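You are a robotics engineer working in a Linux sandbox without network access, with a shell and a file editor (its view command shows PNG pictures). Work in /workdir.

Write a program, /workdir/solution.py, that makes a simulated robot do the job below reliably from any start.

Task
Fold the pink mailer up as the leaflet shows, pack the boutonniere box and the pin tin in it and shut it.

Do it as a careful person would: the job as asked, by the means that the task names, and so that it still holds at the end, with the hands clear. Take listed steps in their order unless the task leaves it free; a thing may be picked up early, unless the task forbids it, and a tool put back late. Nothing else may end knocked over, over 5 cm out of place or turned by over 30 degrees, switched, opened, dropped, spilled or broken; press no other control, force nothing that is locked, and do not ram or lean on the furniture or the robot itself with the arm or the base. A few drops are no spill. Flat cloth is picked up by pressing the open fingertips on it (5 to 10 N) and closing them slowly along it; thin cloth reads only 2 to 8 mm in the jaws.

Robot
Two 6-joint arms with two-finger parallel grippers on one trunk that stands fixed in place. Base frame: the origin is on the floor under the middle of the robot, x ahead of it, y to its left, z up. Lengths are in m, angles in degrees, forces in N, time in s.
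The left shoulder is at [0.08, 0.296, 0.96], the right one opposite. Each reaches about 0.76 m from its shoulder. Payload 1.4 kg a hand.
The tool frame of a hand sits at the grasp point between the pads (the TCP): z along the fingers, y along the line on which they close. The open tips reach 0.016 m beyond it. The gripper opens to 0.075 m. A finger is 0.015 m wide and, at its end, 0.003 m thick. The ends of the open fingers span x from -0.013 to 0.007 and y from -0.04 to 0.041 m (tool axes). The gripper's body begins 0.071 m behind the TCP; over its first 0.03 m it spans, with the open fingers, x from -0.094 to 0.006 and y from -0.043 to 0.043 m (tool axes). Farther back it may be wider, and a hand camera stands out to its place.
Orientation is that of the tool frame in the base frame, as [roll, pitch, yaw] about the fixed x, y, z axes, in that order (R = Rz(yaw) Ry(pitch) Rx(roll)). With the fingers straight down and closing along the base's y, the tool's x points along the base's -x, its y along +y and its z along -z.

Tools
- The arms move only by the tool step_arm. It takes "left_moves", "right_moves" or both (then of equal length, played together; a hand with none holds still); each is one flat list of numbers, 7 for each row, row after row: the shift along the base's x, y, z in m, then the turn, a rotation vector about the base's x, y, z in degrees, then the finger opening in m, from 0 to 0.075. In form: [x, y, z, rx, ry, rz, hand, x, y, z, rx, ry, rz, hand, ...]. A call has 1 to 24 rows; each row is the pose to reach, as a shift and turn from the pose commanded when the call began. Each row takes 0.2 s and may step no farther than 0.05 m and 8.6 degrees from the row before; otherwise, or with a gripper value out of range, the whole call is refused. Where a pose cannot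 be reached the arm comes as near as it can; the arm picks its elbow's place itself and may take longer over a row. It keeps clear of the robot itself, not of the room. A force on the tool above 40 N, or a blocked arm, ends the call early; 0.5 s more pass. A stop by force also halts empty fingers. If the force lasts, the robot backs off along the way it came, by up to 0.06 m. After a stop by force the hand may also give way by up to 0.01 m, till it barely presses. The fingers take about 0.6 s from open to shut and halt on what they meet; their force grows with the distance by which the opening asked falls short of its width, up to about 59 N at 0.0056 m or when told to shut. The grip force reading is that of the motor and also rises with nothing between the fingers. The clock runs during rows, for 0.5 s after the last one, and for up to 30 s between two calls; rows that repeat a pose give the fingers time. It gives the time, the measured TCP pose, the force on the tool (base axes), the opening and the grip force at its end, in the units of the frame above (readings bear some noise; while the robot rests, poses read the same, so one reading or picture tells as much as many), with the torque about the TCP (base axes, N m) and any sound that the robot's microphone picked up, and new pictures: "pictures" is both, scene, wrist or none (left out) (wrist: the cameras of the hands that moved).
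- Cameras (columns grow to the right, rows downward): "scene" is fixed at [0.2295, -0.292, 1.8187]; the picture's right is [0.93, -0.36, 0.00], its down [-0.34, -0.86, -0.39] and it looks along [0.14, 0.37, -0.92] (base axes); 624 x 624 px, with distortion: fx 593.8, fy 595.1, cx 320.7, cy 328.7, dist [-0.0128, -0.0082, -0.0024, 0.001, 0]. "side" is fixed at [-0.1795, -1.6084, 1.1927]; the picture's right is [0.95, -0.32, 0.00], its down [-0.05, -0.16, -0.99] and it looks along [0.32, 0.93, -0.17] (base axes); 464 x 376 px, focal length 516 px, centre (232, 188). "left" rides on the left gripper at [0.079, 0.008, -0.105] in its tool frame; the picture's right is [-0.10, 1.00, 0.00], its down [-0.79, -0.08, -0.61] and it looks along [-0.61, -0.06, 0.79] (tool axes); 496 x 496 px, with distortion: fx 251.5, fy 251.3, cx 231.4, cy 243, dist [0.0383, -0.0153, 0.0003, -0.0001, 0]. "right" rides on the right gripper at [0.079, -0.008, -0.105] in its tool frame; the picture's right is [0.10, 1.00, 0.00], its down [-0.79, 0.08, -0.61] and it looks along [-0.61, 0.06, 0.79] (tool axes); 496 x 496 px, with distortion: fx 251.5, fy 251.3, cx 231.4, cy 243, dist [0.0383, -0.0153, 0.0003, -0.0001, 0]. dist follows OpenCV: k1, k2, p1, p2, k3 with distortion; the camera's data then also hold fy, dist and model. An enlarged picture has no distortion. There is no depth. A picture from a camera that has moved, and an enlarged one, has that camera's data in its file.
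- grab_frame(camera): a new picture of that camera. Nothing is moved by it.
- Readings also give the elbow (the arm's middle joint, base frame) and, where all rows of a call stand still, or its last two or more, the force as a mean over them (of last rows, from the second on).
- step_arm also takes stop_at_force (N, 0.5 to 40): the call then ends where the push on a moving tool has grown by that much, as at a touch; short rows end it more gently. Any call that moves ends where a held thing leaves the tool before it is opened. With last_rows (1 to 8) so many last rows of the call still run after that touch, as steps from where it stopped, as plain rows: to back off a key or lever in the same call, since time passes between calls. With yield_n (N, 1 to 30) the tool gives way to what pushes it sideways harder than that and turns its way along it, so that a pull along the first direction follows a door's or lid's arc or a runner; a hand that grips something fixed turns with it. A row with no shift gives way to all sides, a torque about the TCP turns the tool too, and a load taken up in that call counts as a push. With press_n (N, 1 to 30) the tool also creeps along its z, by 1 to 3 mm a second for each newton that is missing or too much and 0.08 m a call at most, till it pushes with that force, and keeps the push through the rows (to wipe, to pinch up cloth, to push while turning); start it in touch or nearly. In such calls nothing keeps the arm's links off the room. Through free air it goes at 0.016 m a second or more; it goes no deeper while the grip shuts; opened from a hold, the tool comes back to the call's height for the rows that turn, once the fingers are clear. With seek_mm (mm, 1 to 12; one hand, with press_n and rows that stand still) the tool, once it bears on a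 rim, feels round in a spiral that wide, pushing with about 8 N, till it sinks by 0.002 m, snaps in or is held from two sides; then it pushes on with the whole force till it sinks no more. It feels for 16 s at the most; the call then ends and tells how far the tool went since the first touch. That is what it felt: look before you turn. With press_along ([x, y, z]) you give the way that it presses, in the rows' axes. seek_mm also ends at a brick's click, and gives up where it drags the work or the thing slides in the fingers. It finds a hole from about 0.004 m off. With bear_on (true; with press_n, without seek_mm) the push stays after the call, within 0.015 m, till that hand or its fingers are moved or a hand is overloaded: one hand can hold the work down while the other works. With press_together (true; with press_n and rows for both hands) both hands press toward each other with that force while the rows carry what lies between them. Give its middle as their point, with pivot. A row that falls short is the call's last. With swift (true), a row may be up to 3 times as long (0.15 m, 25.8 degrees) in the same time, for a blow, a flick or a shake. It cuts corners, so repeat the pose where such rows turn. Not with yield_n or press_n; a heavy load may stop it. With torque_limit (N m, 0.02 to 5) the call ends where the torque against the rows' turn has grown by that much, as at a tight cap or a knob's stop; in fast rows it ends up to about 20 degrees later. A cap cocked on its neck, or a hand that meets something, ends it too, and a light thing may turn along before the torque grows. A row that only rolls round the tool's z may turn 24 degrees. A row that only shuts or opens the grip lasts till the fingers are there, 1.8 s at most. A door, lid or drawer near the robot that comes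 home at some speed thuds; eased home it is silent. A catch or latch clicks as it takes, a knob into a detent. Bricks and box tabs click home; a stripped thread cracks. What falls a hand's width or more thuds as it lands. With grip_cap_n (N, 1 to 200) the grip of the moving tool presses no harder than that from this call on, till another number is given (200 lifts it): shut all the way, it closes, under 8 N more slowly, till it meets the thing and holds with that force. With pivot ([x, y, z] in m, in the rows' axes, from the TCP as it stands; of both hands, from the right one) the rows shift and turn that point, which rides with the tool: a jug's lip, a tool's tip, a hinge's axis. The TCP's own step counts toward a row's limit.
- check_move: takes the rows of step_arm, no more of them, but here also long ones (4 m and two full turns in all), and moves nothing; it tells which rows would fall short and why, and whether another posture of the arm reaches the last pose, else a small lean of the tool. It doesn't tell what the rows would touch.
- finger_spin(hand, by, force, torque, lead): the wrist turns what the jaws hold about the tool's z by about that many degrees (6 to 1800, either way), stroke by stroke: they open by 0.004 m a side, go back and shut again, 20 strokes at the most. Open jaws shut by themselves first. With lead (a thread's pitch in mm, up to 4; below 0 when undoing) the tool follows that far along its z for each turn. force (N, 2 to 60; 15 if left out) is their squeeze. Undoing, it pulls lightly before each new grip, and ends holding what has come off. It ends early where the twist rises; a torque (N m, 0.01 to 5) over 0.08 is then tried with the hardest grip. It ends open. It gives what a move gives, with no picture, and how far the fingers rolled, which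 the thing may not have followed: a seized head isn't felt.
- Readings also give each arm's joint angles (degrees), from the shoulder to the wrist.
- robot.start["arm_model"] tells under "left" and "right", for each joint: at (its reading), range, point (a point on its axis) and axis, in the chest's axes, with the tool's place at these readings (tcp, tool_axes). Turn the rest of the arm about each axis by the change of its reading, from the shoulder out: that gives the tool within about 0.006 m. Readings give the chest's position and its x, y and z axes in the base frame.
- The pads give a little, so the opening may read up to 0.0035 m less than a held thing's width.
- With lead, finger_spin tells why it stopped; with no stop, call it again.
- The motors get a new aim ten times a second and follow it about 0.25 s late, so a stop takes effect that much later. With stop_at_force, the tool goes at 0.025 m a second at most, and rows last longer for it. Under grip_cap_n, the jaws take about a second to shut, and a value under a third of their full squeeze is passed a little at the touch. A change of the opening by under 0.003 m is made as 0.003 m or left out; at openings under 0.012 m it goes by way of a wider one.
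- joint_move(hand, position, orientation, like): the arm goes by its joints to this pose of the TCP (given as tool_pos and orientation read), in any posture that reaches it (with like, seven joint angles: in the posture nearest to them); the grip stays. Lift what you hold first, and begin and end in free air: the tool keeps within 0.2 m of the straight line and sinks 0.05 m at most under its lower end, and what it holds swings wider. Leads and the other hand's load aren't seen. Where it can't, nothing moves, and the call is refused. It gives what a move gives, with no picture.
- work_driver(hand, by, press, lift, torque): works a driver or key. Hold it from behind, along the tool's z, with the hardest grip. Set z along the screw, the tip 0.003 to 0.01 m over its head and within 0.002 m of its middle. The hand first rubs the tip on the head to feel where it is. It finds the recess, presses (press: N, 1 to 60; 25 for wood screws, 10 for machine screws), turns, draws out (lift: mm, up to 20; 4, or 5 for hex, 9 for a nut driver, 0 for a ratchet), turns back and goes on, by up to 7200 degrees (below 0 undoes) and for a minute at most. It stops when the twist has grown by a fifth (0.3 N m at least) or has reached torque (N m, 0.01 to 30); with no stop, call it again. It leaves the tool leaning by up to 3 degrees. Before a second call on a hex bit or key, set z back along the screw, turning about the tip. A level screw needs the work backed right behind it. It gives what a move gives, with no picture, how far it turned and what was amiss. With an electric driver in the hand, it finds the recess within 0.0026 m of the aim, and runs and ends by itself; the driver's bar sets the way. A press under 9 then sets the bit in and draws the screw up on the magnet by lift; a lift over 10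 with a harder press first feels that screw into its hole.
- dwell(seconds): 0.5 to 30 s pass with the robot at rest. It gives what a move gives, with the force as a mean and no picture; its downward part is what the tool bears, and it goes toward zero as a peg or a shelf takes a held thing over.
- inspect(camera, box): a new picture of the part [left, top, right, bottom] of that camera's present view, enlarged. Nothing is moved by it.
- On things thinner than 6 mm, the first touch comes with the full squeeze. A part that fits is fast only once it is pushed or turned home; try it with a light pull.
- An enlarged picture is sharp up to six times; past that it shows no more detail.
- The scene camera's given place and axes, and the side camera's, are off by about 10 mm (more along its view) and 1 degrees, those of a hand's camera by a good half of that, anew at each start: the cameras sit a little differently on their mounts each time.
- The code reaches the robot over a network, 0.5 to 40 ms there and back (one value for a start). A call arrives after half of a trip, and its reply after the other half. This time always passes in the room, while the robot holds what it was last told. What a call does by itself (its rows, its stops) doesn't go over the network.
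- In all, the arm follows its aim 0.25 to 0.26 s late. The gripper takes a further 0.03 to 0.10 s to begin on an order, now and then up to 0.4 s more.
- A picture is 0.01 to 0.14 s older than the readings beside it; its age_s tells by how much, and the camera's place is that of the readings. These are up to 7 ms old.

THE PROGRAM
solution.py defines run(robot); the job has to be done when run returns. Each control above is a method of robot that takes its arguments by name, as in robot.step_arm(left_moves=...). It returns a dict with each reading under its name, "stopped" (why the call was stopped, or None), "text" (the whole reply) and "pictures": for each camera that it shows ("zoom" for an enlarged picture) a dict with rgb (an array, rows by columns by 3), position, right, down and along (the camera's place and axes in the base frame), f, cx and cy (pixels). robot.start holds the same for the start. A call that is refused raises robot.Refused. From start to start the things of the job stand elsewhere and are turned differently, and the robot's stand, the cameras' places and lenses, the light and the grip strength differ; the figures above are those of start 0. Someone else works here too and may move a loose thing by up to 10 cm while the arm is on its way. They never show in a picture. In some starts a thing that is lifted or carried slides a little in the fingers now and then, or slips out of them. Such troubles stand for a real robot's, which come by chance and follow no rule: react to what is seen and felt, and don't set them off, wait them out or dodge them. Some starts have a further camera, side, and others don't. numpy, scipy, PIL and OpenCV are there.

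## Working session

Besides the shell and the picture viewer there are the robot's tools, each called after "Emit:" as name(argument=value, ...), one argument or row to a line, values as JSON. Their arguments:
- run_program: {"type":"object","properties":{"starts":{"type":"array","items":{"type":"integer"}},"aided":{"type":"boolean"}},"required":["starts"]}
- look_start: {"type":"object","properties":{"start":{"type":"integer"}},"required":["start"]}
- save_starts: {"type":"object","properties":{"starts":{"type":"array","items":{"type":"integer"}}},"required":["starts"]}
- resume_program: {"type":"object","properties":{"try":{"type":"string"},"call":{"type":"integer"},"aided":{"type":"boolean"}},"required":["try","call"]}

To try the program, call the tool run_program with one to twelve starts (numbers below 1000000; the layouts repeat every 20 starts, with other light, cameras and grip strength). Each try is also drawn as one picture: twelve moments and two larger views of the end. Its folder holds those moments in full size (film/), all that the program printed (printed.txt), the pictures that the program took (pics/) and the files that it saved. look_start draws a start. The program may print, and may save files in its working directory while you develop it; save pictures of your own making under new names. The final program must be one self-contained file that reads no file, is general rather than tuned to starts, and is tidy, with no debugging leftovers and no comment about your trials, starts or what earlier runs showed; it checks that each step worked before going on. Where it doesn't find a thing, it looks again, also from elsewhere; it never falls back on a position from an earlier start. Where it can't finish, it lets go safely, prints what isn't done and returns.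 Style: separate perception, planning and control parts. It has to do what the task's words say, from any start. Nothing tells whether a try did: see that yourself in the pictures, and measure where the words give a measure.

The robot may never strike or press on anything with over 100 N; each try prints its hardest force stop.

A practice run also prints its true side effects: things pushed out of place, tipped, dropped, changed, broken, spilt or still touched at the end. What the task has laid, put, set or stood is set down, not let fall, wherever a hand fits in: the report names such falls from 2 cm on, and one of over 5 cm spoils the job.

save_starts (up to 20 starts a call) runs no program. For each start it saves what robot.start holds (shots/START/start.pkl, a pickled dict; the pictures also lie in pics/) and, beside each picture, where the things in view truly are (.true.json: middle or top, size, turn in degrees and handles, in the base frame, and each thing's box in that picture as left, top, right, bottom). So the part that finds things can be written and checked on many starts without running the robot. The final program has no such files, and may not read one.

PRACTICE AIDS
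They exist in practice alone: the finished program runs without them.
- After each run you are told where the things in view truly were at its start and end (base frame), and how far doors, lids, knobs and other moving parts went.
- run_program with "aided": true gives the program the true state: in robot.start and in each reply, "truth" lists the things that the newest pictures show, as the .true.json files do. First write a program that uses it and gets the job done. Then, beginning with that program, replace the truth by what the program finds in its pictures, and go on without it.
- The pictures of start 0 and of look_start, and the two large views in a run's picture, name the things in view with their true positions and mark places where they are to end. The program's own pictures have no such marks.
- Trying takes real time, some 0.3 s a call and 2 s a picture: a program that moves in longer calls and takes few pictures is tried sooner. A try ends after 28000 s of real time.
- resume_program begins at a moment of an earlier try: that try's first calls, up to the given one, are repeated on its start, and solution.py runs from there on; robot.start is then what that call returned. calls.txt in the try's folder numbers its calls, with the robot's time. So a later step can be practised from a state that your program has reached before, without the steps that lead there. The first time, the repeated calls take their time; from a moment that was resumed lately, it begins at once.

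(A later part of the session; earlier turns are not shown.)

```bash
cd /workdir; cat ops.py; cat h2.py
```

```text
from h2 import *
def ratchet(s,key,h,inner,u,R0,span,ups=(24,32,36),cap=12,F=18,a0=-2.5,dz=0.06):
    u=np.array([*u,0.]); ax=np.cross(u,[0,0,1]); f=-np.sign(R0[:,1]@u); O=lambda a: rv(ax*a)@R0
    s.hover(h,(*inner,22),O(a0),.075,f); z=s.touch(h,(*inner,3+6*abs(R0[2,0])),O(a0),.075,f)
    T=lambda a,w,wc,k=1: (*s.P(h,(*inner,z-.5),O(a),w,f,(0,0,-F*k))[:2],wc)
    def show(a):
        s.track(); print(f"{a}:{s.A.get(key,-9):.0f} w{s.last[h+'_width']*1000:.1f} g{s.last[h+'_grip_force']:.0f} F{s.F(h)[2]:.0f} {s.tip(h,f).round()}",end=' | ')
    print(key,end=' ')
    for up in ups:
        s.mv(h,[T(a0,.075,.075,.5),T(a0,.075,.075)]); c0=s.c.copy()
        s.mv(h,[T(a0,span,span-.008)]+HOLD*4,grip_cap_n=cap); w=s.last[h+'_width']; s.track(); 
        s.mv(h,[T(a,w-a*4e-5,span-.012) for a in np.linspace(a0,up,6)[1:]],ang=8.5,pictures='wrist'); show('up')
        s.mv(h,[T(up,.07,.075)]+HOLD,grip_cap_n=200); s.mv(h,[T(a,.075,.075) for a in np.linspace(up,a0+3,5)[1:]],ang=8.5,pictures='wrist'); show('dn'); print()
    s.mv(h,[s.P(h,(*inner,z+2),O(3),.075,f)],step=0.004); s.mv(h,[s.P(h,(*inner,z+60),O(3),.075,f)],step=0.015); s.sync(h)
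def servo(s,h,pts,RR,w=0,f=0,lim=15,**k):
    """go through pts, then take out the lag"""
    off=getattr(s,'off',np.zeros(3))
    s.mv(h,[s.P(h,np.array(p)+off,RR,w,f) for p in pts],**k); s.track()
    e=np.array(pts[-1])-s.tip(h,f); off=off+0.7*e; s.off=off*min(1,lim/np.linalg.norm(off))
def guard(s):
    c,RM=s.c,s.RM; s.track()
    if np.linalg.norm(c-s.c)>0.015: s.st('MOVED'); raise SystemExit
def lift(s,h,z=150):
    p,R0=s.pose(h); s.cmd[h][0],s.cmd[h][1]=p,R0; s.mv(h,[(p+[0,0,.02],None,None),(np.r_[p[:2],max(p[2]+.02,.73+z/1000)],None,None)],step=0.02)
def slide(s,h,goal,head,RR,xy=(0,0),F=12):
    s.look(); s.hover(h,(*xy,25),RR,0.075); z=s.touch(h,(*xy,3+6*abs(RR[2,0])),RR,0.075)
    T=lambda k,dz=0: s.P(h,(*xy,z-.5+dz),RR,.075,0,(0,0,-F*k))
    s.mv(h,[T(.5),T(1)])
    c0,R0=s.c.copy(),s.RM.copy(); d=logR(Rz(head)@R0.T); n=int(max(np.linalg.norm(np.r_[goal,.73]-c0)/0.012,abs(d[2])/3))+1; way=[]
    for k in range(1,n+1):
        s.c=c0+(np.r_[goal,.73]-c0)*k/n; s.RM=rv(d*k/n)@R0; way.append(T(1))
    s.mv(h,way+HOLD,pictures='wrist'); s.st('slid',h)
    s.mv(h,[T(k) for k in np.linspace(1,0,12)]+[T(0,dz) for dz in (.5,1,1.5,2,2.5,3,4,6,10,20,40)],pictures='wrist'); s.st('unloaded',h); s.look()
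def park(s,h,y=.25,x=.36): 
    lift(s,h,170); s.mv(h,[(np.array([x,y*SG[h],.95]),OB(h),None)]); s.sync(h)
def slide(s,h,goal,head,RR,xy=(0,0),F=4,w=.075):
    s.look(); s.hover(h,(*xy,25),RR,w); z=s.touch(h,(*xy,3+6*abs(RR[2,0])),RR,w)
    T=lambda dz=0: s.P(h,(*xy,z+dz),RR,w)
    s.sync(h); c0,R0=s.c.copy(),s.RM.copy(); d=logR(Rz(head)@R0.T); n=min(20,int(max(np.linalg.norm(np.r_[goal,.73]-c0)/0.008,abs(d[2])/2))+1); way=[]
    for k in range(1,n+1):
        s.c=c0+(np.r_[goal,.73]-c0)*k/n; s.RM=rv(d*k/n)@R0; way.append(T())
    r=s.mv(h,way+HOLD*2,pictures='wrist',press_n=F); s.st('slid',h); print(s.cmd[h][0]-s.pose(h)[0])
    s.mv(h,[(s.cmd[h][0]+[0,0,dz/1000],None,None) for dz in (.5,1,1.5,2,2.5,3,3.5,4,5,6,8,10,20,40)],pictures='wrist'); s.st('unloaded',h); s.sync(h); s.look()
def things(s):
    for k,v in truth(s.last).items():
        if k in ('boutonniere box','pin tin'): s.T[k]=v
def movebox(s,h,to,yaw):
    s.look(); things(s); B=s.T['boutonniere box']; loc=lambda p: s.RM.T@(np.r_[p[:2],.73]-s.c)*1000
    p=loc(B['centre']); O=lambda y: s.RM.T@Ry(-15)@Rz((y+90)%180-90)@DOWN
    s.hover(h,p+[0,0,45],O(B['yaw']),.075); s.mv(h,[s.P(h,p+[0,0,8],O(B['yaw']),.075)],step=.01); s.mv(h,[(None,None,0.03)]+HOLD*4,grip_cap_n=15)
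    q=loc(np.array(to)); s.mv(h,[s.P(h,p+[0,0,50],O(B['yaw']),.03),s.P(h,q+[0,0,50],O(yaw),.03)],step=.02); s.mv(h,[s.P(h,q+[0,0,8.5],O(yaw),.03)],step=.01)
    s.mv(h,[(None,None,.075)]+HOLD*2,grip_cap_n=200); lift(s,h)
def prise2(s,key,h,inner,u,R0,span,up=36,cap=10,F=20,a0=-2.5,t=4):
    u=np.array([*u,0.]); ax=np.cross(u,[0,0,1]); f=-np.sign(R0[:,1]@u); O=lambda a: rv(ax*a)@R0
    s.hover(h,(*inner,35),O(a0),.075,f); z=s.touch(h,(*inner,3+6*abs(R0[2,0])),O(a0),.075,f)
    T=lambda a,w,wc,k=1: (*s.P(h,(*inner,z-.5),O(a),w,f,(0,0,-F*k))[:2],wc)
    s.mv(h,[T(a0,.075,.075,.5),T(a0,.075,.075)])
    s.mv(h,[T(a0,span,span-.008)]+HOLD*4,grip_cap_n=cap); w=s.last[h+'_width']
    s.mv(h,[T(a,w-a*4e-5,span-.014) for a in np.linspace(a0,up,7)[1:]],ang=8.5,pictures='wrist'); s.st(key+' up',h,f); s.last=s.r.dwell(seconds=t)
    s.mv(h,[T(up,.07,.075)]+HOLD+[T(a,.075,.075,k) for a,k in ((up-7,.6),(up-14,.3),(up-20,0))],grip_cap_n=200)
    s.mv(h,[s.P(h,(*inner,z+4),O(up-20),.075,f)],step=0.004); s.mv(h,[s.P(h,(*inner,z+60),O(up-20),.075,f)],step=0.015,pictures='wrist'); s.sync(h); s.track(); s.st('dn')
def gripF(s,h,y,top=118,t0=28,out=0):
    a0=s.A['F']; O=lambda t: OS(h,out,t); RR=O(t0); f=int(-np.sign(RR[0,1])); ax=RR[:,2]; w=.03
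    e=(place({'F':a0},'F',[-121,y,0])[2]-9)/-ax[2]
    arc=lambda a: place({'F':a},'F',[-121,y,0])+ax*e
    p=arc(a0)+[1,0,0]; T=lambda p,w: s.P(h,p,RR,w,f)
    s.hover(h,p+[-15,0,20],RR,w,f); s.mv(h,[T(p+[-15,0,0],w),T(p,w)],step=0.005,pictures='wrist'); s.st('under',h,f)
    way=[T(arc(a)+[0,0,4],max(0.003,(e*np.tan(np.radians(90-t0-a))+4)/1000)) for a in np.linspace(a0+6,90-t0,7)]
    s.mv(h,way+[(None,None,0)]+HOLD*3,grip_cap_n=8,pictures='wrist'); s.st('closed',h)
    G=lambda a,d: s.P(h,place({'F':a},'F',[-121+d,y,1.5]),O(90-a),0)
    s.G=G; return e
def follow(s,h,fn,vals,key=None,lim=32,gain=.85,every=2,off=None,**k):
    """fn(v)->(tip,RR,w,f); steps through vals taking out the lag"""
    off=np.zeros(3) if off is None else off
    for i,v in enumerate(vals):
        p,RR,w,f,*FF=fn(v); p=np.array(p,float); show=i%every==every-1 or i==len(vals)-1
        s.mv(h,[s.P(h,p+off,RR,w,f,*FF)],step=.008,ang=5,pictures='wrist' if show else None,**k); e=p-s.tip(h,f)
        off=off+gain*e; off*=min(1,lim/np.linalg.norm(off))
        if show:
            c,RM=s.c,s.RM; s.track(); d=(s.c-c)*1000; y=logR(s.RM@RM.T)[2]; s.c,s.RM=c,RM
            print(f"{v:.0f}:",*[f'{q}={s.A.get(q,0):.0f}' for q in (key or [])],'e',e.round().astype(int),'off',off.round().astype(int),*([f'mv{d[:2].round()} {y:.0f}'] if max(np.abs(d).max(),abs(y))>1.5 else []))
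            if np.linalg.norm(d)>15: print('MOVED'); s.save(); raise SystemExit
    return off
def foldF(s,h,y,top=150,t=10):
    RR=OS(h,28,28); f=int(-np.sign(RR[0,1])); ax=RR[:,2]; a0=s.A['F']
    e=(place({'F':a0},'F',[-121,y,0])[2]-10)/-ax[2]; r=64.6-e*np.cos(np.radians(28))
    def fn(a):
        w=np.interp(a,[30,70],[.036,.022])
        if a<62: return place({'F':a},'F',[-121,y,0])+ax*e,RR,w,f
        return place({'F':a},'F',[-56.4-r,y+ax[1]*e,0]),RR,w,f
    p=fn(a0)[0]; s.hover(h,p+[-15,0,20],RR,.036,f); s.mv(h,[s.P(h,p+[-15,0,0],RR,.036,f),s.P(h,p+[-2,0,0],RR,.036,f)],step=.005)
    off=follow(s,h,fn,[a0]+list(np.arange(a0+5,60,6))+list(np.linspace(65,top,10)),['F','lFE'],every=4)
    s.last=s.r.dwell(seconds=t); s.mv(h,HOLD,pictures='wrist'); s.st('held',h,f)
    s.mv(h,[s.P(h,fn(a)[0]+off*(a-70)/(top-70),*fn(a)[1:]) for a in np.arange(top-10,65,-10)]+[s.P(h,fn(65)[0]+[-20,0,40],RR,.022,f)],step=.01,pictures='wrist'); s.st('rest'); s.sync(h)

def ORI(h,yaw,out,spin): return Rz(yaw*SG[h])@Rx(-out*SG[h])@Rz(-spin*SG[h])@DOWN
EARP={'F':([-22,10,60,120,160],[(38,38,-35),(28,40,-35),(18,40,-42),(14,42,-42),(4,42,-42)]),'B':([-15,30,90,120,160],[(-12,48,35),(-8,50,25),(8,60,0),(20,63,0),(33,66,0)])}
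def foldE(s,h,wall,top=157,t=10,z=20,r=44):
    k=h[0]+wall+'E'; sx=-1 if wall=='F' else 1; a0=s.A.get(k,0); A=dict(s.A); xs,gs=EARP[wall]
    def fn(a):
        A[k]=a; A[wall]=np.interp(a,[0,40,90,150],[s.A[wall],87,87,80]); RR=ORI(h,*[np.interp(a,xs,g) for g in zip(*gs)]); n=-frames(A)[k][0][:,2]
        return place(A,k,[sx*(56.4+z),SG[h]*(85+r),0])+n*(6*abs(RR[:,0]@n)+2*abs(RR[:,1]@n)),RR,0,0
    p,RR=fn(a0)[:2]; q=p+[sx*14,0,0]; s.hover(h,q+([0,0,30] if wall=='F' else [-10,SG[h]*45,0]),RR,0,zs=130); s.mv(h,[s.P(h,q,RR,0)],step=.01)
    off=follow(s,h,fn,[a0]+list(np.linspace(a0+10,top,13)),[k,wall],every=3)
    s.last=s.r.dwell(seconds=t); s.mv(h,HOLD,pictures='wrist'); s.st('held',h)
    way=[s.P(h,fn(a)[0]+off*max(0,a-100)/(top-100),*fn(a)[1:]) for a in np.arange(top-10,70,-10)]
    p,RR=fn(72)[:2]; s.mv(h,way+[s.P(h,p-RR[:,2]*20+[0,0,60],RR,0)],step=.012); s.sync(h); s.look(); s.st('rest')
def touchF(s,h):
    RR=OS(h,28,28); a0=s.A['F']
    def fn(a):
        A={'F':a}; n=-frames(A)['F'][0][:,2]; return place(A,'F',[-56.4-52,SG[h]*60,0])+n*(6*abs(RR[:,0]@n)+2*abs(RR[:,1]@n))
    p=fn(a0)+[-12,0,0]; s.hover(h,p,RR,0,zs=130)
    s.mv(h,[s.P(h,fn(90)+[10,-SG[h]*4,4],RR,0)],step=.004,pictures='wrist'); s.st('pushF',h); s.last=s.r.dwell(seconds=3)
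    s.mv(h,[s.P(h,p,RR,0)],step=.003); s.mv(h,[s.P(h,p+[0,0,60],RR,0)],step=.02); s.sync(h); s.look(); s.st('upF')
def touchB(s,h):
    RR=OS(h,38,12); f=int(np.sign(RR[0,1])); w=.05; y=SG[h]*50
    fn=lambda B,Ld: place({'B':B,'L':Ld},'K',[290-14,y,0])
    p=fn(s.A['B'],s.A['L'])+[16,0,0]; s.hover(h,p+[0,0,50],RR,w,f,zs=290); s.mv(h,[s.P(h,p,RR,w,f)],step=.01)
    s.mv(h,[s.P(h,fn(b,l),RR,w,f) for b,l in ((s.A['B']+3,0),(88,2),(91,10))],step=.005,pictures='wrist'); s.st('pullB',h,f); s.last=s.r.dwell(seconds=3)
    s.mv(h,[s.P(h,fn(86,0),RR,w,f)],step=.003); s.mv(h,[s.P(h,fn(86,0)+[0,0,45],RR,w,f)],step=.01); s.sync(h); s.look(); s.st('upB')
    s.mv(h,[s.P(h,(-30,SG[h]*200,260),RR,0)])
def wallfn(h,tab,x,r):
    n=h[0]; f=-SG[h]; tab=np.array(tab,float)
    def fn(u):
        O,T,I,out,back,w=[np.interp(u,range(len(tab)),c) for c in tab.T]; A={n+'O':O,n+'T':T,n+'I':I}
        RR=OB(h,back,out); nn=-frames(A)[n+'I'][0][:,2]; g=np.radians(max(0,100-out-O-T-I)); e=62-r
        p=place(A,n+'I',[x,SG[h]*(222.2-e*np.cos(g)),-e*np.sin(g)])
        return p+nn*(6*abs(RR[:,0]@nn)+2*abs(RR[:,1]@nn)),RR,w/1000,f
    return fn
def back(s,h,fn,us,off):
    s.mv(h,[s.P(h,fn(u)[0]+off*k,*fn(u)[1:]) for u,k in zip(us,np.linspace(.9,0,len(us)))],step=.012)
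def wall1(s,h,x=-12):
    n=h[0]; i0=s.A[n+'I']; fn=wallfn(h,[(0,0,i0,50,0,0),(15,4,i0+8,50,0,0),(40,8,i0+13,50,10,0),(65,8,i0+13,50,15,0),(88,8,i0+13,48,20,0)],x,49)
    p,RR=fn(0)[:2]; p[2]=max(p[2],8); q=p+[0,SG[h]*18,0]; s.hover(h,q+[0,0,20],RR,0,zs=130); o=settle(s,h,q+[0,0,3],RR); s.mv(h,[s.P(h,p+o+[0,0,1],RR,0)],step=.005)
    off=follow(s,h,fn,np.arange(.5,4.1,.5),[n+'O',n+'T',n+'I'],every=8); s.last=s.r.dwell(seconds=3)
    back(s,h,fn,[3.5,3,2.5,2,1.6],off); s.mv(h,[s.P(h,fn(1.6)[0]+[0,SG[h]*25,0],*fn(1.6)[1:])],pictures='wrist'); s.sync(h); s.st('w1')
def wall2(s,h,x=-12):
    n=h[0]; O,T,I=[s.A[n+k] for k in 'OTI']; j=I+8
    fn=wallfn(h,[(O-8,T,I,50,15,0),(O,T,I,50,15,0),((O+90)/2,T+5,j,50,15,0),(90,T+10,j,50,15,0),(90,40,j,48,18,0),(90,60,j,42,20,0),(90,80,j,35,22,0),(90,98,j,30,22,0)],x,20)
    p,RR=fn(0)[:2]; s.mv(h,[s.P(h,p+[0,SG[h]*20,0],RR,0)],step=.015); s.sync(h); o=settle(s,h,p,RR)
    off=follow(s,h,fn,np.arange(1,7.1,.5),[n+'O',n+'T',n+'I'],every=3,off=o,lim=24); s.last=s.r.dwell(seconds=5); s.mv(h,HOLD,pictures='wrist'); s.st('w2top')
    fb=wallfn(h,[(90,98,j,30,22,0),(90,75,j,35,22,0),(75,60,j-5,45,18,0),(60,55,I,50,15,0),(45,50,I,50,15,0),(35,45,I,50,15,0)],x,20)
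    s.mv(h,[s.P(h,fn(7)[0]+off*k,*fn(7)[1:]) for k in (.8,.6)],step=.005); back(s,h,fb,np.arange(.5,5.1,.5),off*.6); s.mv(h,[s.P(h,fb(5)[0]+[0,SG[h]*20,20],*fb(5)[1:])],pictures='wrist'); s.sync(h); s.st('w2')
def roll(s,h,x=-12,r=49):
    n=h[0]; O,T,I=[s.A[n+k] for k in 'OTI']
    fn=wallfn(h,rolltab(O,T,I),x,r)
    p,RR=fn(0)[:2]; s.mv(h,[s.P(h,p+[0,SG[h]*15,15],RR,0)],step=.015); s.sync(h); o=settle(s,h,p,RR)
    K=[n+'O',n+'T',n+'I']
    off=follow(s,h,fn,np.arange(1,8.1,.5),K,off=o,every=3,lim=12)
    p,RR,w,f=fn(8); c=np.array([x,SG[h]*84.8,p[2]])
    def pinch(cap):
        s.mv(h,[s.P(h,c,RR,0.002)]+HOLD*6,grip_cap_n=cap,pictures='wrist'); s.st('pinch',h)
    for i in range(3):
        pinch(9)
        if s.last[h+'_width']>.0108: pinch(35); s.mv(h,[s.P(h,c,RR,0.014)]+HOLD*2); pinch(9)
        t=s.tip(h); s.sync(h); ok=False
        for F in (6,12,18,24,30):
            s.mv(h,[s.P(h,t,RR,.002,0,(0,0,-F))],step=.004,pictures='wrist'); s.track(); print(F,s.tip(h).round(),s.F(h).round(),s.last[h+'_grip_force'],s.A[n+'T'],s.A[n+'I'],s.last.get('heard'))
            if ok: break
            ok='click' in s.last['text']
        s.mv(h,[s.P(h,t,RR,.002)],step=.005); s.mv(h,[s.P(h,c,RR,.016)]+HOLD*2)
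        if ok: break
    s.mv(h,[s.P(h,c,RR,.026)]+HOLD,grip_cap_n=200); s.sync(h); settle(s,h,c,RR,.026); s.mv(h,[s.P(h,c+[0,0,70],RR,.026)],step=.015); s.sync(h); s.look(); s.st('rolled')
def holdin(s,h):
    RR=OB(h,29,10); xy=(-7,42*SG[h]); s.hover(h,np.array([*xy,3])-RR[:,2]*100,RR,0,zs=130); s.mv(h,[s.P(h,np.array([*xy,3])-RR[:,2]*15,RR,0)],step=.012)
    z=s.touch(h,(*xy,6),RR,0); s.mv(h,[s.P(h,(*xy,z-.5),RR,0,0,(0,0,-22*k)) for k in (.4,.7,1)],pictures='wrist'); s.st('hold',h); s.track(); s.held=(h,xy,RR,0)
def letgo(s,h,RR,d=100):
    t=s.tip(h); s.mv(h,[s.P(h,t+[0,0,1],RR,0)],step=0.004); s.mv(h,[s.P(h,t+[0,0,8],RR,0),s.P(h,t+[0,0,8]-RR[:,2]*d,RR,0)],step=.02); s.sync(h)
def unwing(s,h):
    k=h[0]+'W'; RR=OS(h,55,20); A=dict(s.A); w0=A[k]
    def fn(u):
        A[k]=w0+(-25-w0)*u; A['L']=-25*u; n=frames(A)[k][0][:,2]; return place(A,k,[187,SG[h]*122,3])+n*3,RR,0,0
    p=fn(0)[0]+[-15,0,0]; s.hover(h,p-RR[:,2]*30,RR,0,zs=150); s.mv(h,[s.P(h,p,RR,0)])
    follow(s,h,fn,np.linspace(0,1,6),[k,'L','B'],every=3); s.last=s.r.dwell(seconds=5)
    s.mv(h,[s.P(h,fn(u)[0],RR,0) for u in (.8,.6,.4,.2)]+[s.P(h,fn(.2)[0]-RR[:,2]*60,RR,0)],step=.01); s.sync(h); s.look(); s.st('unwing')

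def settle(s,h,p,RR,w=0,f=0,n=3):
    off=np.zeros(3); p=np.array(p,float)
    for i in range(n):
        s.mv(h,[s.P(h,p+off,RR,w,f)],step=.006); e=p-s.tip(h,f)
        if np.abs(e).max()<.7: break
        off+=.9*e
    return off

def pressT(s,h,side,F=25,out=40):
    RR=OB(h,15,out); xy=(0,85.5*side); s.hover(h,np.array([*xy,69])-RR[:,2]*30,RR,0,zs=150); settle(s,h,(*xy,76),RR)
    z=s.touch(h,(*xy,72),RR,0); u=np.array([0,side*-.34*-1,-.94]); s.mv(h,[s.P(h,(*xy,z-.5),RR,0,0,u*F*k) for k in (.4,.7,1)],pictures='wrist'); s.st('pressT',h)

def carry(s,h,goal,head,out=15,y=30):
    s.look(); Rk=frames(s.A)['K'][0]; RR=Rk@Ry(90)@OS(h,out,0); G=lambda d,w,dz=0: s.P(h,place(s.A,'K',[290-d,SG[h]*y,1.5])+[0,0,dz],RR,w)
    s.mv(h,[G(-25,.05)]); s.sync(h); s.mv(h,[G(-25,.05),G(25,.05)],step=.015); s.sync(h); s.mv(h,[G(25,.05)]); s.mv(h,[G(25,0)]+HOLD*4,grip_cap_n=20,pictures='wrist'); s.st('grip',h); s.track()
    s.mv(h,[G(25,0,8)],step=.004); s.c=np.r_[goal,.73]; s.RM=Rz(head); s.mv(h,[G(25,0,8)],step=.01,ang=3); s.mv(h,[G(25,0,0)],step=.003,pictures='wrist'); s.st('down',h)
    s.mv(h,[G(25,.05)]+HOLD,grip_cap_n=200); s.mv(h,[G(-25,.05)],step=.015); s.sync(h); s.look(); s.st('carried')
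def rolltab(O,T,I): return [(O-8,T,I,42,20,75),(O,T,I,42,20,75),((O+90)/2,T+5,I+4,38,22,75),(88,T+10,I+8,32,25,75),(90,78,I+16,26,28,75),(90,84,54,20,30,64),(90,84,72,12,30,44),(90,80,86,7,30,28),(90,76,96,4,30,18)]
def grabF(s,h,F=0,out=35):
    RR=OS(h,out,0); p=np.array([-56.4,SG[h]*30,42]); s.hover(h,p+[0,0,45],RR,.03,zs=150); o=settle(s,h,p,RR,.03)
    s.mv(h,[s.P(h,p+o,RR,0)]+HOLD*4,grip_cap_n=45); s.sync(h); s.G=lambda dz=0,k=0,w=0: s.P(h,p+[0,0,dz],RR,w,0,np.array([0,-.3*SG[h],-.95])*k)
    if F: s.mv(h,[s.G(0,F*k) for k in (.4,.7,1)],step=.006,pictures='wrist'); s.st('grabF',h)
def dropF(s,h):
    s.mv(h,[s.G()],step=.005); s.mv(h,[s.G(0,0,.03)]+HOLD,grip_cap_n=200); s.mv(h,[s.G(60,0,.03)],step=.015); s.sync(h); park(s,h); s.look()
def carryF(s,h,goal,head):
    grabF(s,h); s.mv(h,[s.G(6)],step=.004); s.c=np.r_[goal,.73]; s.RM=Rz(head); s.mv(h,[s.G(6)],step=.01,ang=3); dropF(s,h); s.st('carried')
def pack(s,h,name,to,RR,depth,w0,ht):
    s.look(); things(s); B=s.T.get(name,{'centre':[.489,.353],'yaw':0}); p=s.RM.T@(np.r_[B['centre'][:2],.73]-s.c)*1000; hd=np.degrees(np.arctan2(s.RM[1,0],s.RM[0,0]))
    y=(B['yaw']-hd+80)%180-80 if h==R else -10; R1=Rz(y)@RR; z=np.array([0,0,ht-depth])
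    s.hover(h,p+z+[0,0,40],R1,.075); o=settle(s,h,p+z,R1,.075); s.mv(h,[s.P(h,p+z+o,R1,.03)]+HOLD*4,grip_cap_n=15); s.st('got',h)
    q=np.array([*to,3.5])+z; s.mv(h,[s.P(h,p+z+[0,0,95],R1,.03),s.P(h,[-8,SG[h]*235,q[2]+85],RR,.03),s.P(h,q+[-6,0,85],RR,.03)],step=.02); s.sync(h); s.mv(h,[s.P(h,q+[0,0,15],RR,.03)],step=.012); o=settle(s,h,q+[0,0,1],RR,.03); s.st('at',h)
    s.mv(h,[s.P(h,q+o,RR,w0)]+HOLD*2,grip_cap_n=200); s.mv(h,[s.P(h,q+o+[0,0,80],RR,w0)],step=.012); s.sync(h); park(s,h); s.look(); things(s); print(name,s.RM.T@(np.array(s.T[name]['centre'])-s.c)*1000); s.st('packed')
def wingfn(s,h,r=40,z=186):
    k=h[0]+'W'; RR=OS(h,58,-2); f=int(-np.sign(RR[0,1])); A=dict(s.A)
    def fn(a):
        A[k]=a; A['L']=s.A.get('L',0)+np.interp(a,[0,20,60,100,130,160],[0,10,7,0,-2,0]); n=-frames(A)[k][0][:,2]; p=place(A,k,[z,SG[h]*(77.3+r),0])+n*(6*abs(RR[:,0]@n)+2*abs(RR[:,1]@n))
        rear=place(A,'L',[z,0,0])[0]+np.interp(a,[90,125,145],[25,10,0])
        return p,RR,np.clip(rear-p[0],10,75)/1000,f
    return fn
def foldW(s,h,top=157,t=10):
    k=h[0]+'W'; fn=wingfn(s,h); a0=s.A.get(k,0); p,RR,w,f=fn(a0); q=p+[16,0,0]
    s.hover(h,q+[0,SG[h]*45,20],RR,w,f,zs=170); s.mv(h,[s.P(h,q,RR,w,f)],step=.012); o=settle(s,h,p+[4,0,0],RR,w,f)
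    off=follow(s,h,fn,np.linspace(a0+8,top,15),[k,'L'],every=3,off=o,lim=16); s.last=s.r.dwell(seconds=t); s.mv(h,HOLD,pictures='wrist'); s.st('heldW',h,f)
    back(s,h,fn,np.arange(top-10,70,-10),off); p,RR,w,f=fn(72); s.mv(h,[s.P(h,p+[0,SG[h]*50,20],RR,w,f)],step=.012); s.sync(h); park(s,h); s.look(); s.st('restW')
def pressT(s,h,F=30):
    RR=OB(h,5,28); xy=(-5,86*SG[h]); s.hover(h,np.array([*xy,69])-RR[:,2]*30,RR,0,zs=150); settle(s,h,(*xy,76),RR)
    z=s.touch(h,(*xy,71),RR,0); u=np.array([0,-SG[h]*.2,-.98]); s.G=lambda k,dz=0: s.P(h,(*xy,z-.5+dz),RR,0,0,u*F*k); s.mv(h,[s.G(k) for k in (.2,.4,.6,.8,1)],pictures='wrist'); s.st('pressT',h); s.track()
def unT(s,h):
    s.mv(h,[s.G(k) for k in (.8,.6,.4,.2,0)]+[s.G(0,6)],step=.006); s.mv(h,[s.G(0,50)]); s.sync(h); park(s,h); s.look()
def kgrip(h,out=45,y=25,r=34):
    def fn(Ld,K,d=0):
        A=dict(B=90,L=Ld,K=K); RR=Ry(-Ld-K)@OS(h,out,0); return place(A,'K',[231.8+r,SG[h]*y,1.5])-RR[:,2]*d,RR
    return fn
def creaseK(s,h,top=92):
    fn=kgrip(h); L0,K0=s.A.get('L',0),s.A.get('K',0); p,RR=fn(L0,K0,70); s.mv(h,[s.P(h,p+[0,SG[h]*60,0],RR,.05),s.P(h,p,RR,.05)]); s.sync(h); o=settle(s,h,*fn(L0,K0),.05)
    G=lambda Ld,K,w=0,d=0: s.P(h,fn(Ld,K,d)[0]+o,fn(Ld,K)[1],w)
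    s.mv(h,[G(L0,K0)]+HOLD*7,grip_cap_n=30,pictures='wrist'); s.st('gripK',h)
    s.mv(h,[G(-12*k,top*k) for k in np.linspace(0,1,14)[1:]],pictures='wrist'); s.st('topK',h); s.last=s.r.dwell(seconds=10)
    s.mv(h,[G(-12*k,top*(.6+.4*k)) for k in np.linspace(1,0,7)[1:]]); s.mv(h,[G(0,top*.6,.04)]+HOLD,grip_cap_n=200); s.mv(h,[G(0,top*.6,.04,70)],step=.015,pictures='wrist'); s.sync(h); s.look(); s.st('restK')
def lidtab(L0,K0): return np.array([(L0,K0,-8,20,0),(L0+4,K0+10,-8,15,1),(L0+6,75,-8,10,2),(48,87,-8,5,3),(48,98,-8,2,3),(48,108,-20,0,1.5),(52,117,-20,0,0),(62,116,-20,0,0),(71,110,-20,0,0)],float)
def creaseL(s,h,top=72):
    def fn(a):
        A=dict(B=90.5,L=a); RR=OS(h,45,np.interp(a,[0,40],[-14,-4])); n=-frames(A)['L'][0][:,2]
        return place(A,'L',[231.8-16,-5*SG[h],0])+n*(6*abs(RR[:,0]@n)+2*abs(RR[:,1]@n)),RR,0,0,-n*2.5
    a0=s.A['L']; p,RR=fn(a0)[:2]; s.mv(h,[s.P(h,p+[-10,SG[h]*110,65],RR,0),s.P(h,p+[22,SG[h]*50,55],RR,0)]); s.sync(h); s.mv(h,[s.P(h,p+[18,0,0],RR,0)],step=.015)
    off=follow(s,h,fn,np.linspace(a0,top,9),['L','K'],every=4,lim=8,gain=.6); s.last=s.r.dwell(seconds=3)
    s.mv(h,[s.P(h,*fn(a)[:3]) for a in np.arange(top-10,25,-8)]+[s.P(h,fn(30)[0]+[10,0,40],fn(30)[1],0)],step=.012,pictures='wrist'); s.sync(h); s.look(); s.st('restL')
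def lidfn(h,tab,r=34,y=-5):
    def fn(u):
        Ld,K,bk,c,N=[np.interp(u,range(len(tab)),c) for c in tab.T]; A=dict(B=90.5,L=Ld,K=K); n=-frames(A)['K'][0][:,2]
        p=place(A,'K',[231.8+r,y*SG[h],0]); d=place(A,'L',[231.8-40,0,-c])-p; b=max(bk,np.degrees(np.arctan2(d[2],d[0]))); RR=OS(h,45,b); b=np.radians(b)
        w=min(75,d[0]*np.cos(b)+d[2]*np.sin(b)+c*.7)
        return p+4.2*np.array([-np.sin(b),0,np.cos(b)]),RR,w/1000,int(-np.sign(RR[0,1])),-n*N
    return fn
def shut(s,h):
    fn=lidfn(h,lidtab(s.A['L'],s.A['K'])); p,RR,w,f,_=fn(0); q=p+[0,0,20]; s.mv(h,[s.P(h,q+[0,0,35],RR,w,f)]); s.sync(h); s.mv(h,[s.P(h,q,RR,w,f)],step=.015); o=settle(s,h,p+[0,0,4],RR,w,f)
    off=follow(s,h,fn,np.arange(0,8.1,.5),['L','K'],every=2,off=o,lim=10,gain=.6); s.st('tucked',h,f)
    p,RR,w,f,F=fn(8); s.mv(h,[s.P(h,p+off+[-8,0,3],RR,w+.016,f)]+HOLD); s.mv(h,[s.P(h,p+[-15,0,60],RR,w+.016,f)],step=.015,pictures='wrist'); s.sync(h); s.look(); s.st('in')
    if s.A['K']<80: return
    RR=OS(h,35,10); top=lambda a: place(dict(B=90,L=a),'L',[215,0,0])+[0,0,4]; s.mv(h,[s.P(h,top(s.A['L'])+[0,0,15],RR,0)],step=.012); s.sync(h)
    s.mv(h,[s.P(h,top(a),RR,0,0,(0,0,-4)) for a in np.linspace(s.A['L'],90,6)],step=.005,pictures='wrist'); s.st('pressed',h)
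    s.mv(h,[s.P(h,top(90),RR,0,0,(0,0,-7))],step=.005,pictures='wrist'); s.st('pressed',h); s.last=s.r.dwell(seconds=10)
    s.mv(h,[s.P(h,top(90)+[0,0,5],RR,0)],step=.005); s.mv(h,[s.P(h,top(90)+[0,0,70],RR,0)]); s.sync(h); park(s,h); s.look(); s.st('shut')
def lidfn2(h,tab,r=38,e=28,y=-5):
    tab=np.array(tab,float)
    def fn(u):
        Ld,K,c,Nf,Nr=[np.interp(u,range(len(tab)),c) for c in tab.T]; A=dict(B=90.5,L=Ld,K=K); Fr=frames(A); nk=-Fr['K'][0][:,2]; nl=-Fr['L'][0][:,2]
        p=place(A,'K',[231.8+r,y*SG[h],0]); d=place(A,'L',[231.8-e,0,-c])-p
        b=np.clip(np.degrees(np.arctan2(d[2],d[0])),-8,46); RR=OS(h,45,b); v=np.array([np.cos(np.radians(b)),0,np.sin(np.radians(b))])
        return p+4.2*np.array([-v[2],0,v[0]]),RR,min(75,(d@nl)/(v@nl))/1000,int(-np.sign(RR[0,1])),-nk*Nf-nl*Nr
    return fn
def shut2(s,h):
    L0,K0=s.A['L'],s.A['K']
    fn=lidfn2(h,[(L0,K0,22,0,0),(L0+7,K0+8,18,1.5,0),(12,78,14,3,0),(11,92,9,3.5,0),(9,108,4,3.5,0),(9,126,0,3.5,3),(25,126,0,3.5,8),(40,126,0,3.5,8),(52,124,0,3.5,8),(62,120,0,3.5,8),(70,114,0,3.5,8)])
    p,RR,w,f,_=fn(0); q=p+[0,0,20]; s.mv(h,[s.P(h,q+[0,0,35],RR,w,f)]); s.sync(h); s.mv(h,[s.P(h,q,RR,w,f)],step=.015); o=settle(s,h,p+[0,0,4],RR,w,f)
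    off=follow(s,h,fn,np.arange(0,10.1,.5),['L','K'],every=2,off=o,lim=14,gain=.6); s.st('tucked',h,f)
    if s.A['K']<95 or s.A['L']<62: return
    def g(a):
        A=dict(B=90.5,L=a); RR=OS(h,45,np.interp(a,[70,90],[46,30])); n=-frames(A)['L'][0][:,2]
        return place(A,'L',[231.8-30,-5*SG[h],0])+n*3.5,RR,np.interp(a,[70,78],[w1,.06]),-f,-n*6
    w1=fn(10)[2]
    off=follow(s,h,g,[72,76,80,84,88,90,91],['L','K'],every=1,off=off,lim=20,gain=.8); s.st('pressed',h,-f); s.last=s.r.dwell(seconds=10); print(s.last.get('heard'))
    p,RR,w,f,F=g(90); s.mv(h,[s.P(h,p+[0,0,4],RR,w,f)],step=.005); s.mv(h,[s.P(h,p+[0,0,70],RR,w,f)],step=.01); s.sync(h); park(s,h); s.look(); s.st('shut')
from exp import *
from model import *
L,R='left','right'
SG={L:1,R:-1}
def OB(h,back=0,out=0): return Rx(-out*SG[h])@Ry(-back)@DOWN          # camera toward robot, jaws along Y
def OS(h,out=0,back=0): return Ry(-back)@Rx(-out*SG[h])@Rz(-90*SG[h])@DOWN  # camera outboard, jaws along X
HOLD=[(None,None,None)]
class Y(X):
    def __init__(s,robot):
        s.A={}
        try: s.A=pickle.load(open('/workdir/angles.pkl','rb')) if robot.start['t']>0 else {}
        except Exception: pass
        super().__init__(robot)
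    def track(s):
        T={short(k).replace('lid','L').replace('pink mailer','base'):v for k,v in truth(s.last).items()}
        for k,v in T.items():
            if 'now' in v and k in PAN: s.A[k]=v['now']
        ks=[k for k in T if k in PAN and all(c in T for c in chain(k))]
        if len(ks)<2: return
        ref=lambda k:{'lW':(176.5,101),'rW':(176.5,-101),'lI':(0,192),'rI':(0,-192)}.get(k,(np.sign(centre(k)[0])*87.7,np.sign(centre(k)[1])*110) if k[-1]=='E' else centre(k)[:2])
        A=np.array([place(s.A,k,[*ref(k),1.5])[:2] for k in ks])/1000; B=np.array([T[k]['centre'][:2] for k in ks])
        a=A-A.mean(0); b=B-B.mean(0); th=np.arctan2((a[:,0]*b[:,1]-a[:,1]*b[:,0]).sum(),(a*b).sum()); s.RM=Rz(np.degrees(th))
        s.c=np.r_[B.mean(0)-s.RM[:2,:2]@A.mean(0),0.73]
    def look(s):
        r=s.r.grab_frame(camera='scene'); s.last={**s.last,'truth':r['truth']}; s.track()
    def st(s,tag,h=None,f=0):
        c,RM=s.c,s.RM; s.track()
        print(tag,*([s.tip(h,f).round(),s.F(h).round(),round(s.last[h+'_width']*1000,1),s.last[h+'_grip_force']] if h else []),' '.join(f'{k}={v:.0f}' for k,v in s.A.items() if abs(v)>1.6),'|',(s.c[:2]*1000).round(),round(np.degrees(np.arctan2(s.RM[1,0],s.RM[0,0])),1))
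        s.c,s.RM=c,RM
    def P(s,h,tip,RR,w,f=0,F=None):
        pc,Rc,w=super().P(h,tip,RR,w,f)
        if F is None: return pc,Rc,w
        q,_=s.K[h].ik(pc,Rc,s.q(h)); p,R0,Ps,As,_=s.K[h].fk(q,True); pt=p+R0@[0,f*w/2,0.016]
        dq=np.degrees(np.cross(As,pt-Ps)@(s.RM@np.array(F,float))/[280,380,280,19,15,10]); p2,R2=s.K[h].fk(q+dq)
        return pc+p2-p,R2@R0.T@Rc,w
    def sync(s,h): s.cmd[h][0],s.cmd[h][1]=s.pose(h)
    def touch(s,h,tip,RR,w,f=0):
        x,y,z=tip; s.sync(h); s.mv(h,[s.P(h,(x,y,z+4),RR,w,f)],step=0.008); f0=s.F(h)[2]
        for dz in np.arange(2,-10,-1.5):
            s.mv(h,[s.P(h,(x,y,z+dz),RR,w,f)])
            if s.F(h)[2]>f0+4.5: break
        return s.tip(h,f)[2]
    def hold(s,h,xy,RR,F=18,w=0):
        s.hover(h,(*xy,22),RR,w); z=s.touch(h,(*xy,3+6*abs(RR[2,0])),RR,w)
        s.mv(h,[s.P(h,(*xy,z-.5),RR,w,0,(0,0,-F*k)) for k in (.4,.7,1)]); s.st('hold',h); s.track(); s.held=(h,xy,RR,w)
    def unhold(s):
        h,xy,RR,w=s.held; s.track(); t=s.tip(h); s.mv(h,[s.P(h,t+[0,0,1],RR,w)],step=0.004); s.mv(h,[s.P(h,t+[0,0,20],RR,w),s.P(h,t+[0,0,130],RR,w)]); s.sync(h)
    def mv(s,h,way,**k): return s.go(**{h:way},**k)
    def hover(s,h,tip,RR,w,f=0,zs=140):
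        p,R0,_=s.cmd[h]; t=s.P(h,tip,RR,w,f); top=max(0.73+zs/1000,0)
        way=[]
        if p[2]<top: way.append((np.r_[p[:2],top],R0,None))
        way.append((np.r_[t[0][:2],max(top,t[0][2])],t[1],w)); way.append(t); s.mv(h,way); s.sync(h); s.mv(h,[t])
    def press(s,h,tip,RR,w,f=0,F=13):
        x,y,z=tip; s.mv(h,[s.P(h,(x,y,z+6),RR,w,f)],step=0.01); f0=s.F(h)[2]
        for dz in (1,-1,-3,-5,-7,-9,-11,-13):
            s.mv(h,[s.P(h,(x,y,z+dz),RR,w,f)],step=0.003)
            if s.F(h)[2]>F: break
        return z+dz
    def drag(s,h,goal,head):
        s.track(); RR=OS(h,10); s.hover(h,(0,0,25),RR,0.075); z=s.press(h,(0,0,3),RR,0.075,F=9)
        c0,R0=s.c.copy(),s.RM.copy(); d=logR(Rz(head)@R0.T); n=int(max(np.linalg.norm(np.r_[goal,.73]-c0)/0.015,abs(d[2])/4))+1; way=[]
        for k in range(1,n+1):
            s.c=c0+(np.r_[goal,.73]-c0)*k/n; s.RM=rv(d*k/n)@R0; way.append(s.P(h,(0,0,z),RR,0.075))
        s.mv(h,way+HOLD); s.mv(h,[s.P(h,(0,0,40),RR,0.075)],step=0.01); s.track(); s.st('drag')
    def prise(s,h,inner,u,R0,amax=30,cap=10,a0=-1.5,F=11):
        """inner: (x,y) of inner pad; u: outward unit dir"""
        u=np.array([*u,0.]); ax=np.cross(u,[0,0,1]); f=-np.sign(R0[:,1]@u); O=lambda a: rv(ax*a)@R0
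        low=lambda a: 6*abs(O(a)[2,0])
        s.hover(h,(*inner,25),O(a0),.075,f); z=s.press(h,(*inner,3+low(0)),O(a0),.075,f,F)
        T=lambda a,w,wc: (*s.P(h,(*inner,z),O(a),w,f)[:2],wc)
        s.mv(h,[T(a0,.071,.055)]+HOLD*5,grip_cap_n=cap); w=s.last[h+'_width']; s.st('close',h,f)
        s.mv(h,[T(a,w-a*4e-5,.045) for a in np.arange(a0+3,amax+1,3.5)]); s.st('rot',h,f)
        s.mv(h,[T(amax,.07,.075)]+HOLD,grip_cap_n=200); s.mv(h,[s.P(h,(*inner,z+50),O(amax*.6),.075,f)],step=0.015); s.st('rel')
    def save(s): pickle.dump(s.A,open('/workdir/angles.pkl','wb'))
def cloud(w):
    """gripper surface points, mm, tool axes, origin at the tip centre"""
    P=[]
    for d in np.r_[0:30:3,30:106:5]:
        fl=np.interp(d,[0,40,58],[6,46,94]); th=np.interp(d,[0,28,70],[2,7,25])
        for x in np.linspace(-fl,6,max(3,int(fl/8))):
            for s in (1,-1): P+=[(x,s*w/2,-d),(x,s*(w/2+th),-d)]
    for d in (80,92,105): P+=[(x,y,-d) for x in np.linspace(-94,6,8) for y in np.linspace(-41,41,7)]
    for d in range(110,260,15): P+=[(-44+32*np.cos(a),32*np.sin(a),-d) for a in np.arange(0,6.2,.6)]
    P+=[(x,0,-145) for x in range(0,70,10)]+[(x,y,-d) for x in (65,85,105) for y in (-20,0,20) for d in (118,135,152)]
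    return np.array(P,float)
def inpoly(poly,p):
    a=np.array(poly); b=np.roll(a,-1,0); x,y=p[:,:1],p[:,1:2]
    return (((a[:,1]>y)!=(b[:,1]>y))&(x<a[:,0]+(y-a[:,1])*(b[:,0]-a[:,0])/(b[:,1]-a[:,1]+1e-12))).sum(1)%2==1
def behind(A,k,uv,RR,w=0,f=0,ks=None,side=-1):
    """tip position at which the gripper just touches panels ks from the underside (side=-1), tip over uv of panel k"""
    Fr=frames(A); C=(cloud(w*1000)-[0,f*w*500,0])@RR.T; tip=place(A,k,[*uv,1.5]); n=Fr[k][0][:,2]*side; best=0
    for kk in ks or [k]:
        Rk,t=Fr[kk]; loc=(C+tip-t)@Rk; m=inpoly(PAN[kk][3],loc[:,:2])
        if f: m&=(cloud(w*1000)[:,1]*f>0)
        if m.any(): best=max(best,(1.5-side*(loc[m,2]-1.5)).max())
    return tip+n*best
```

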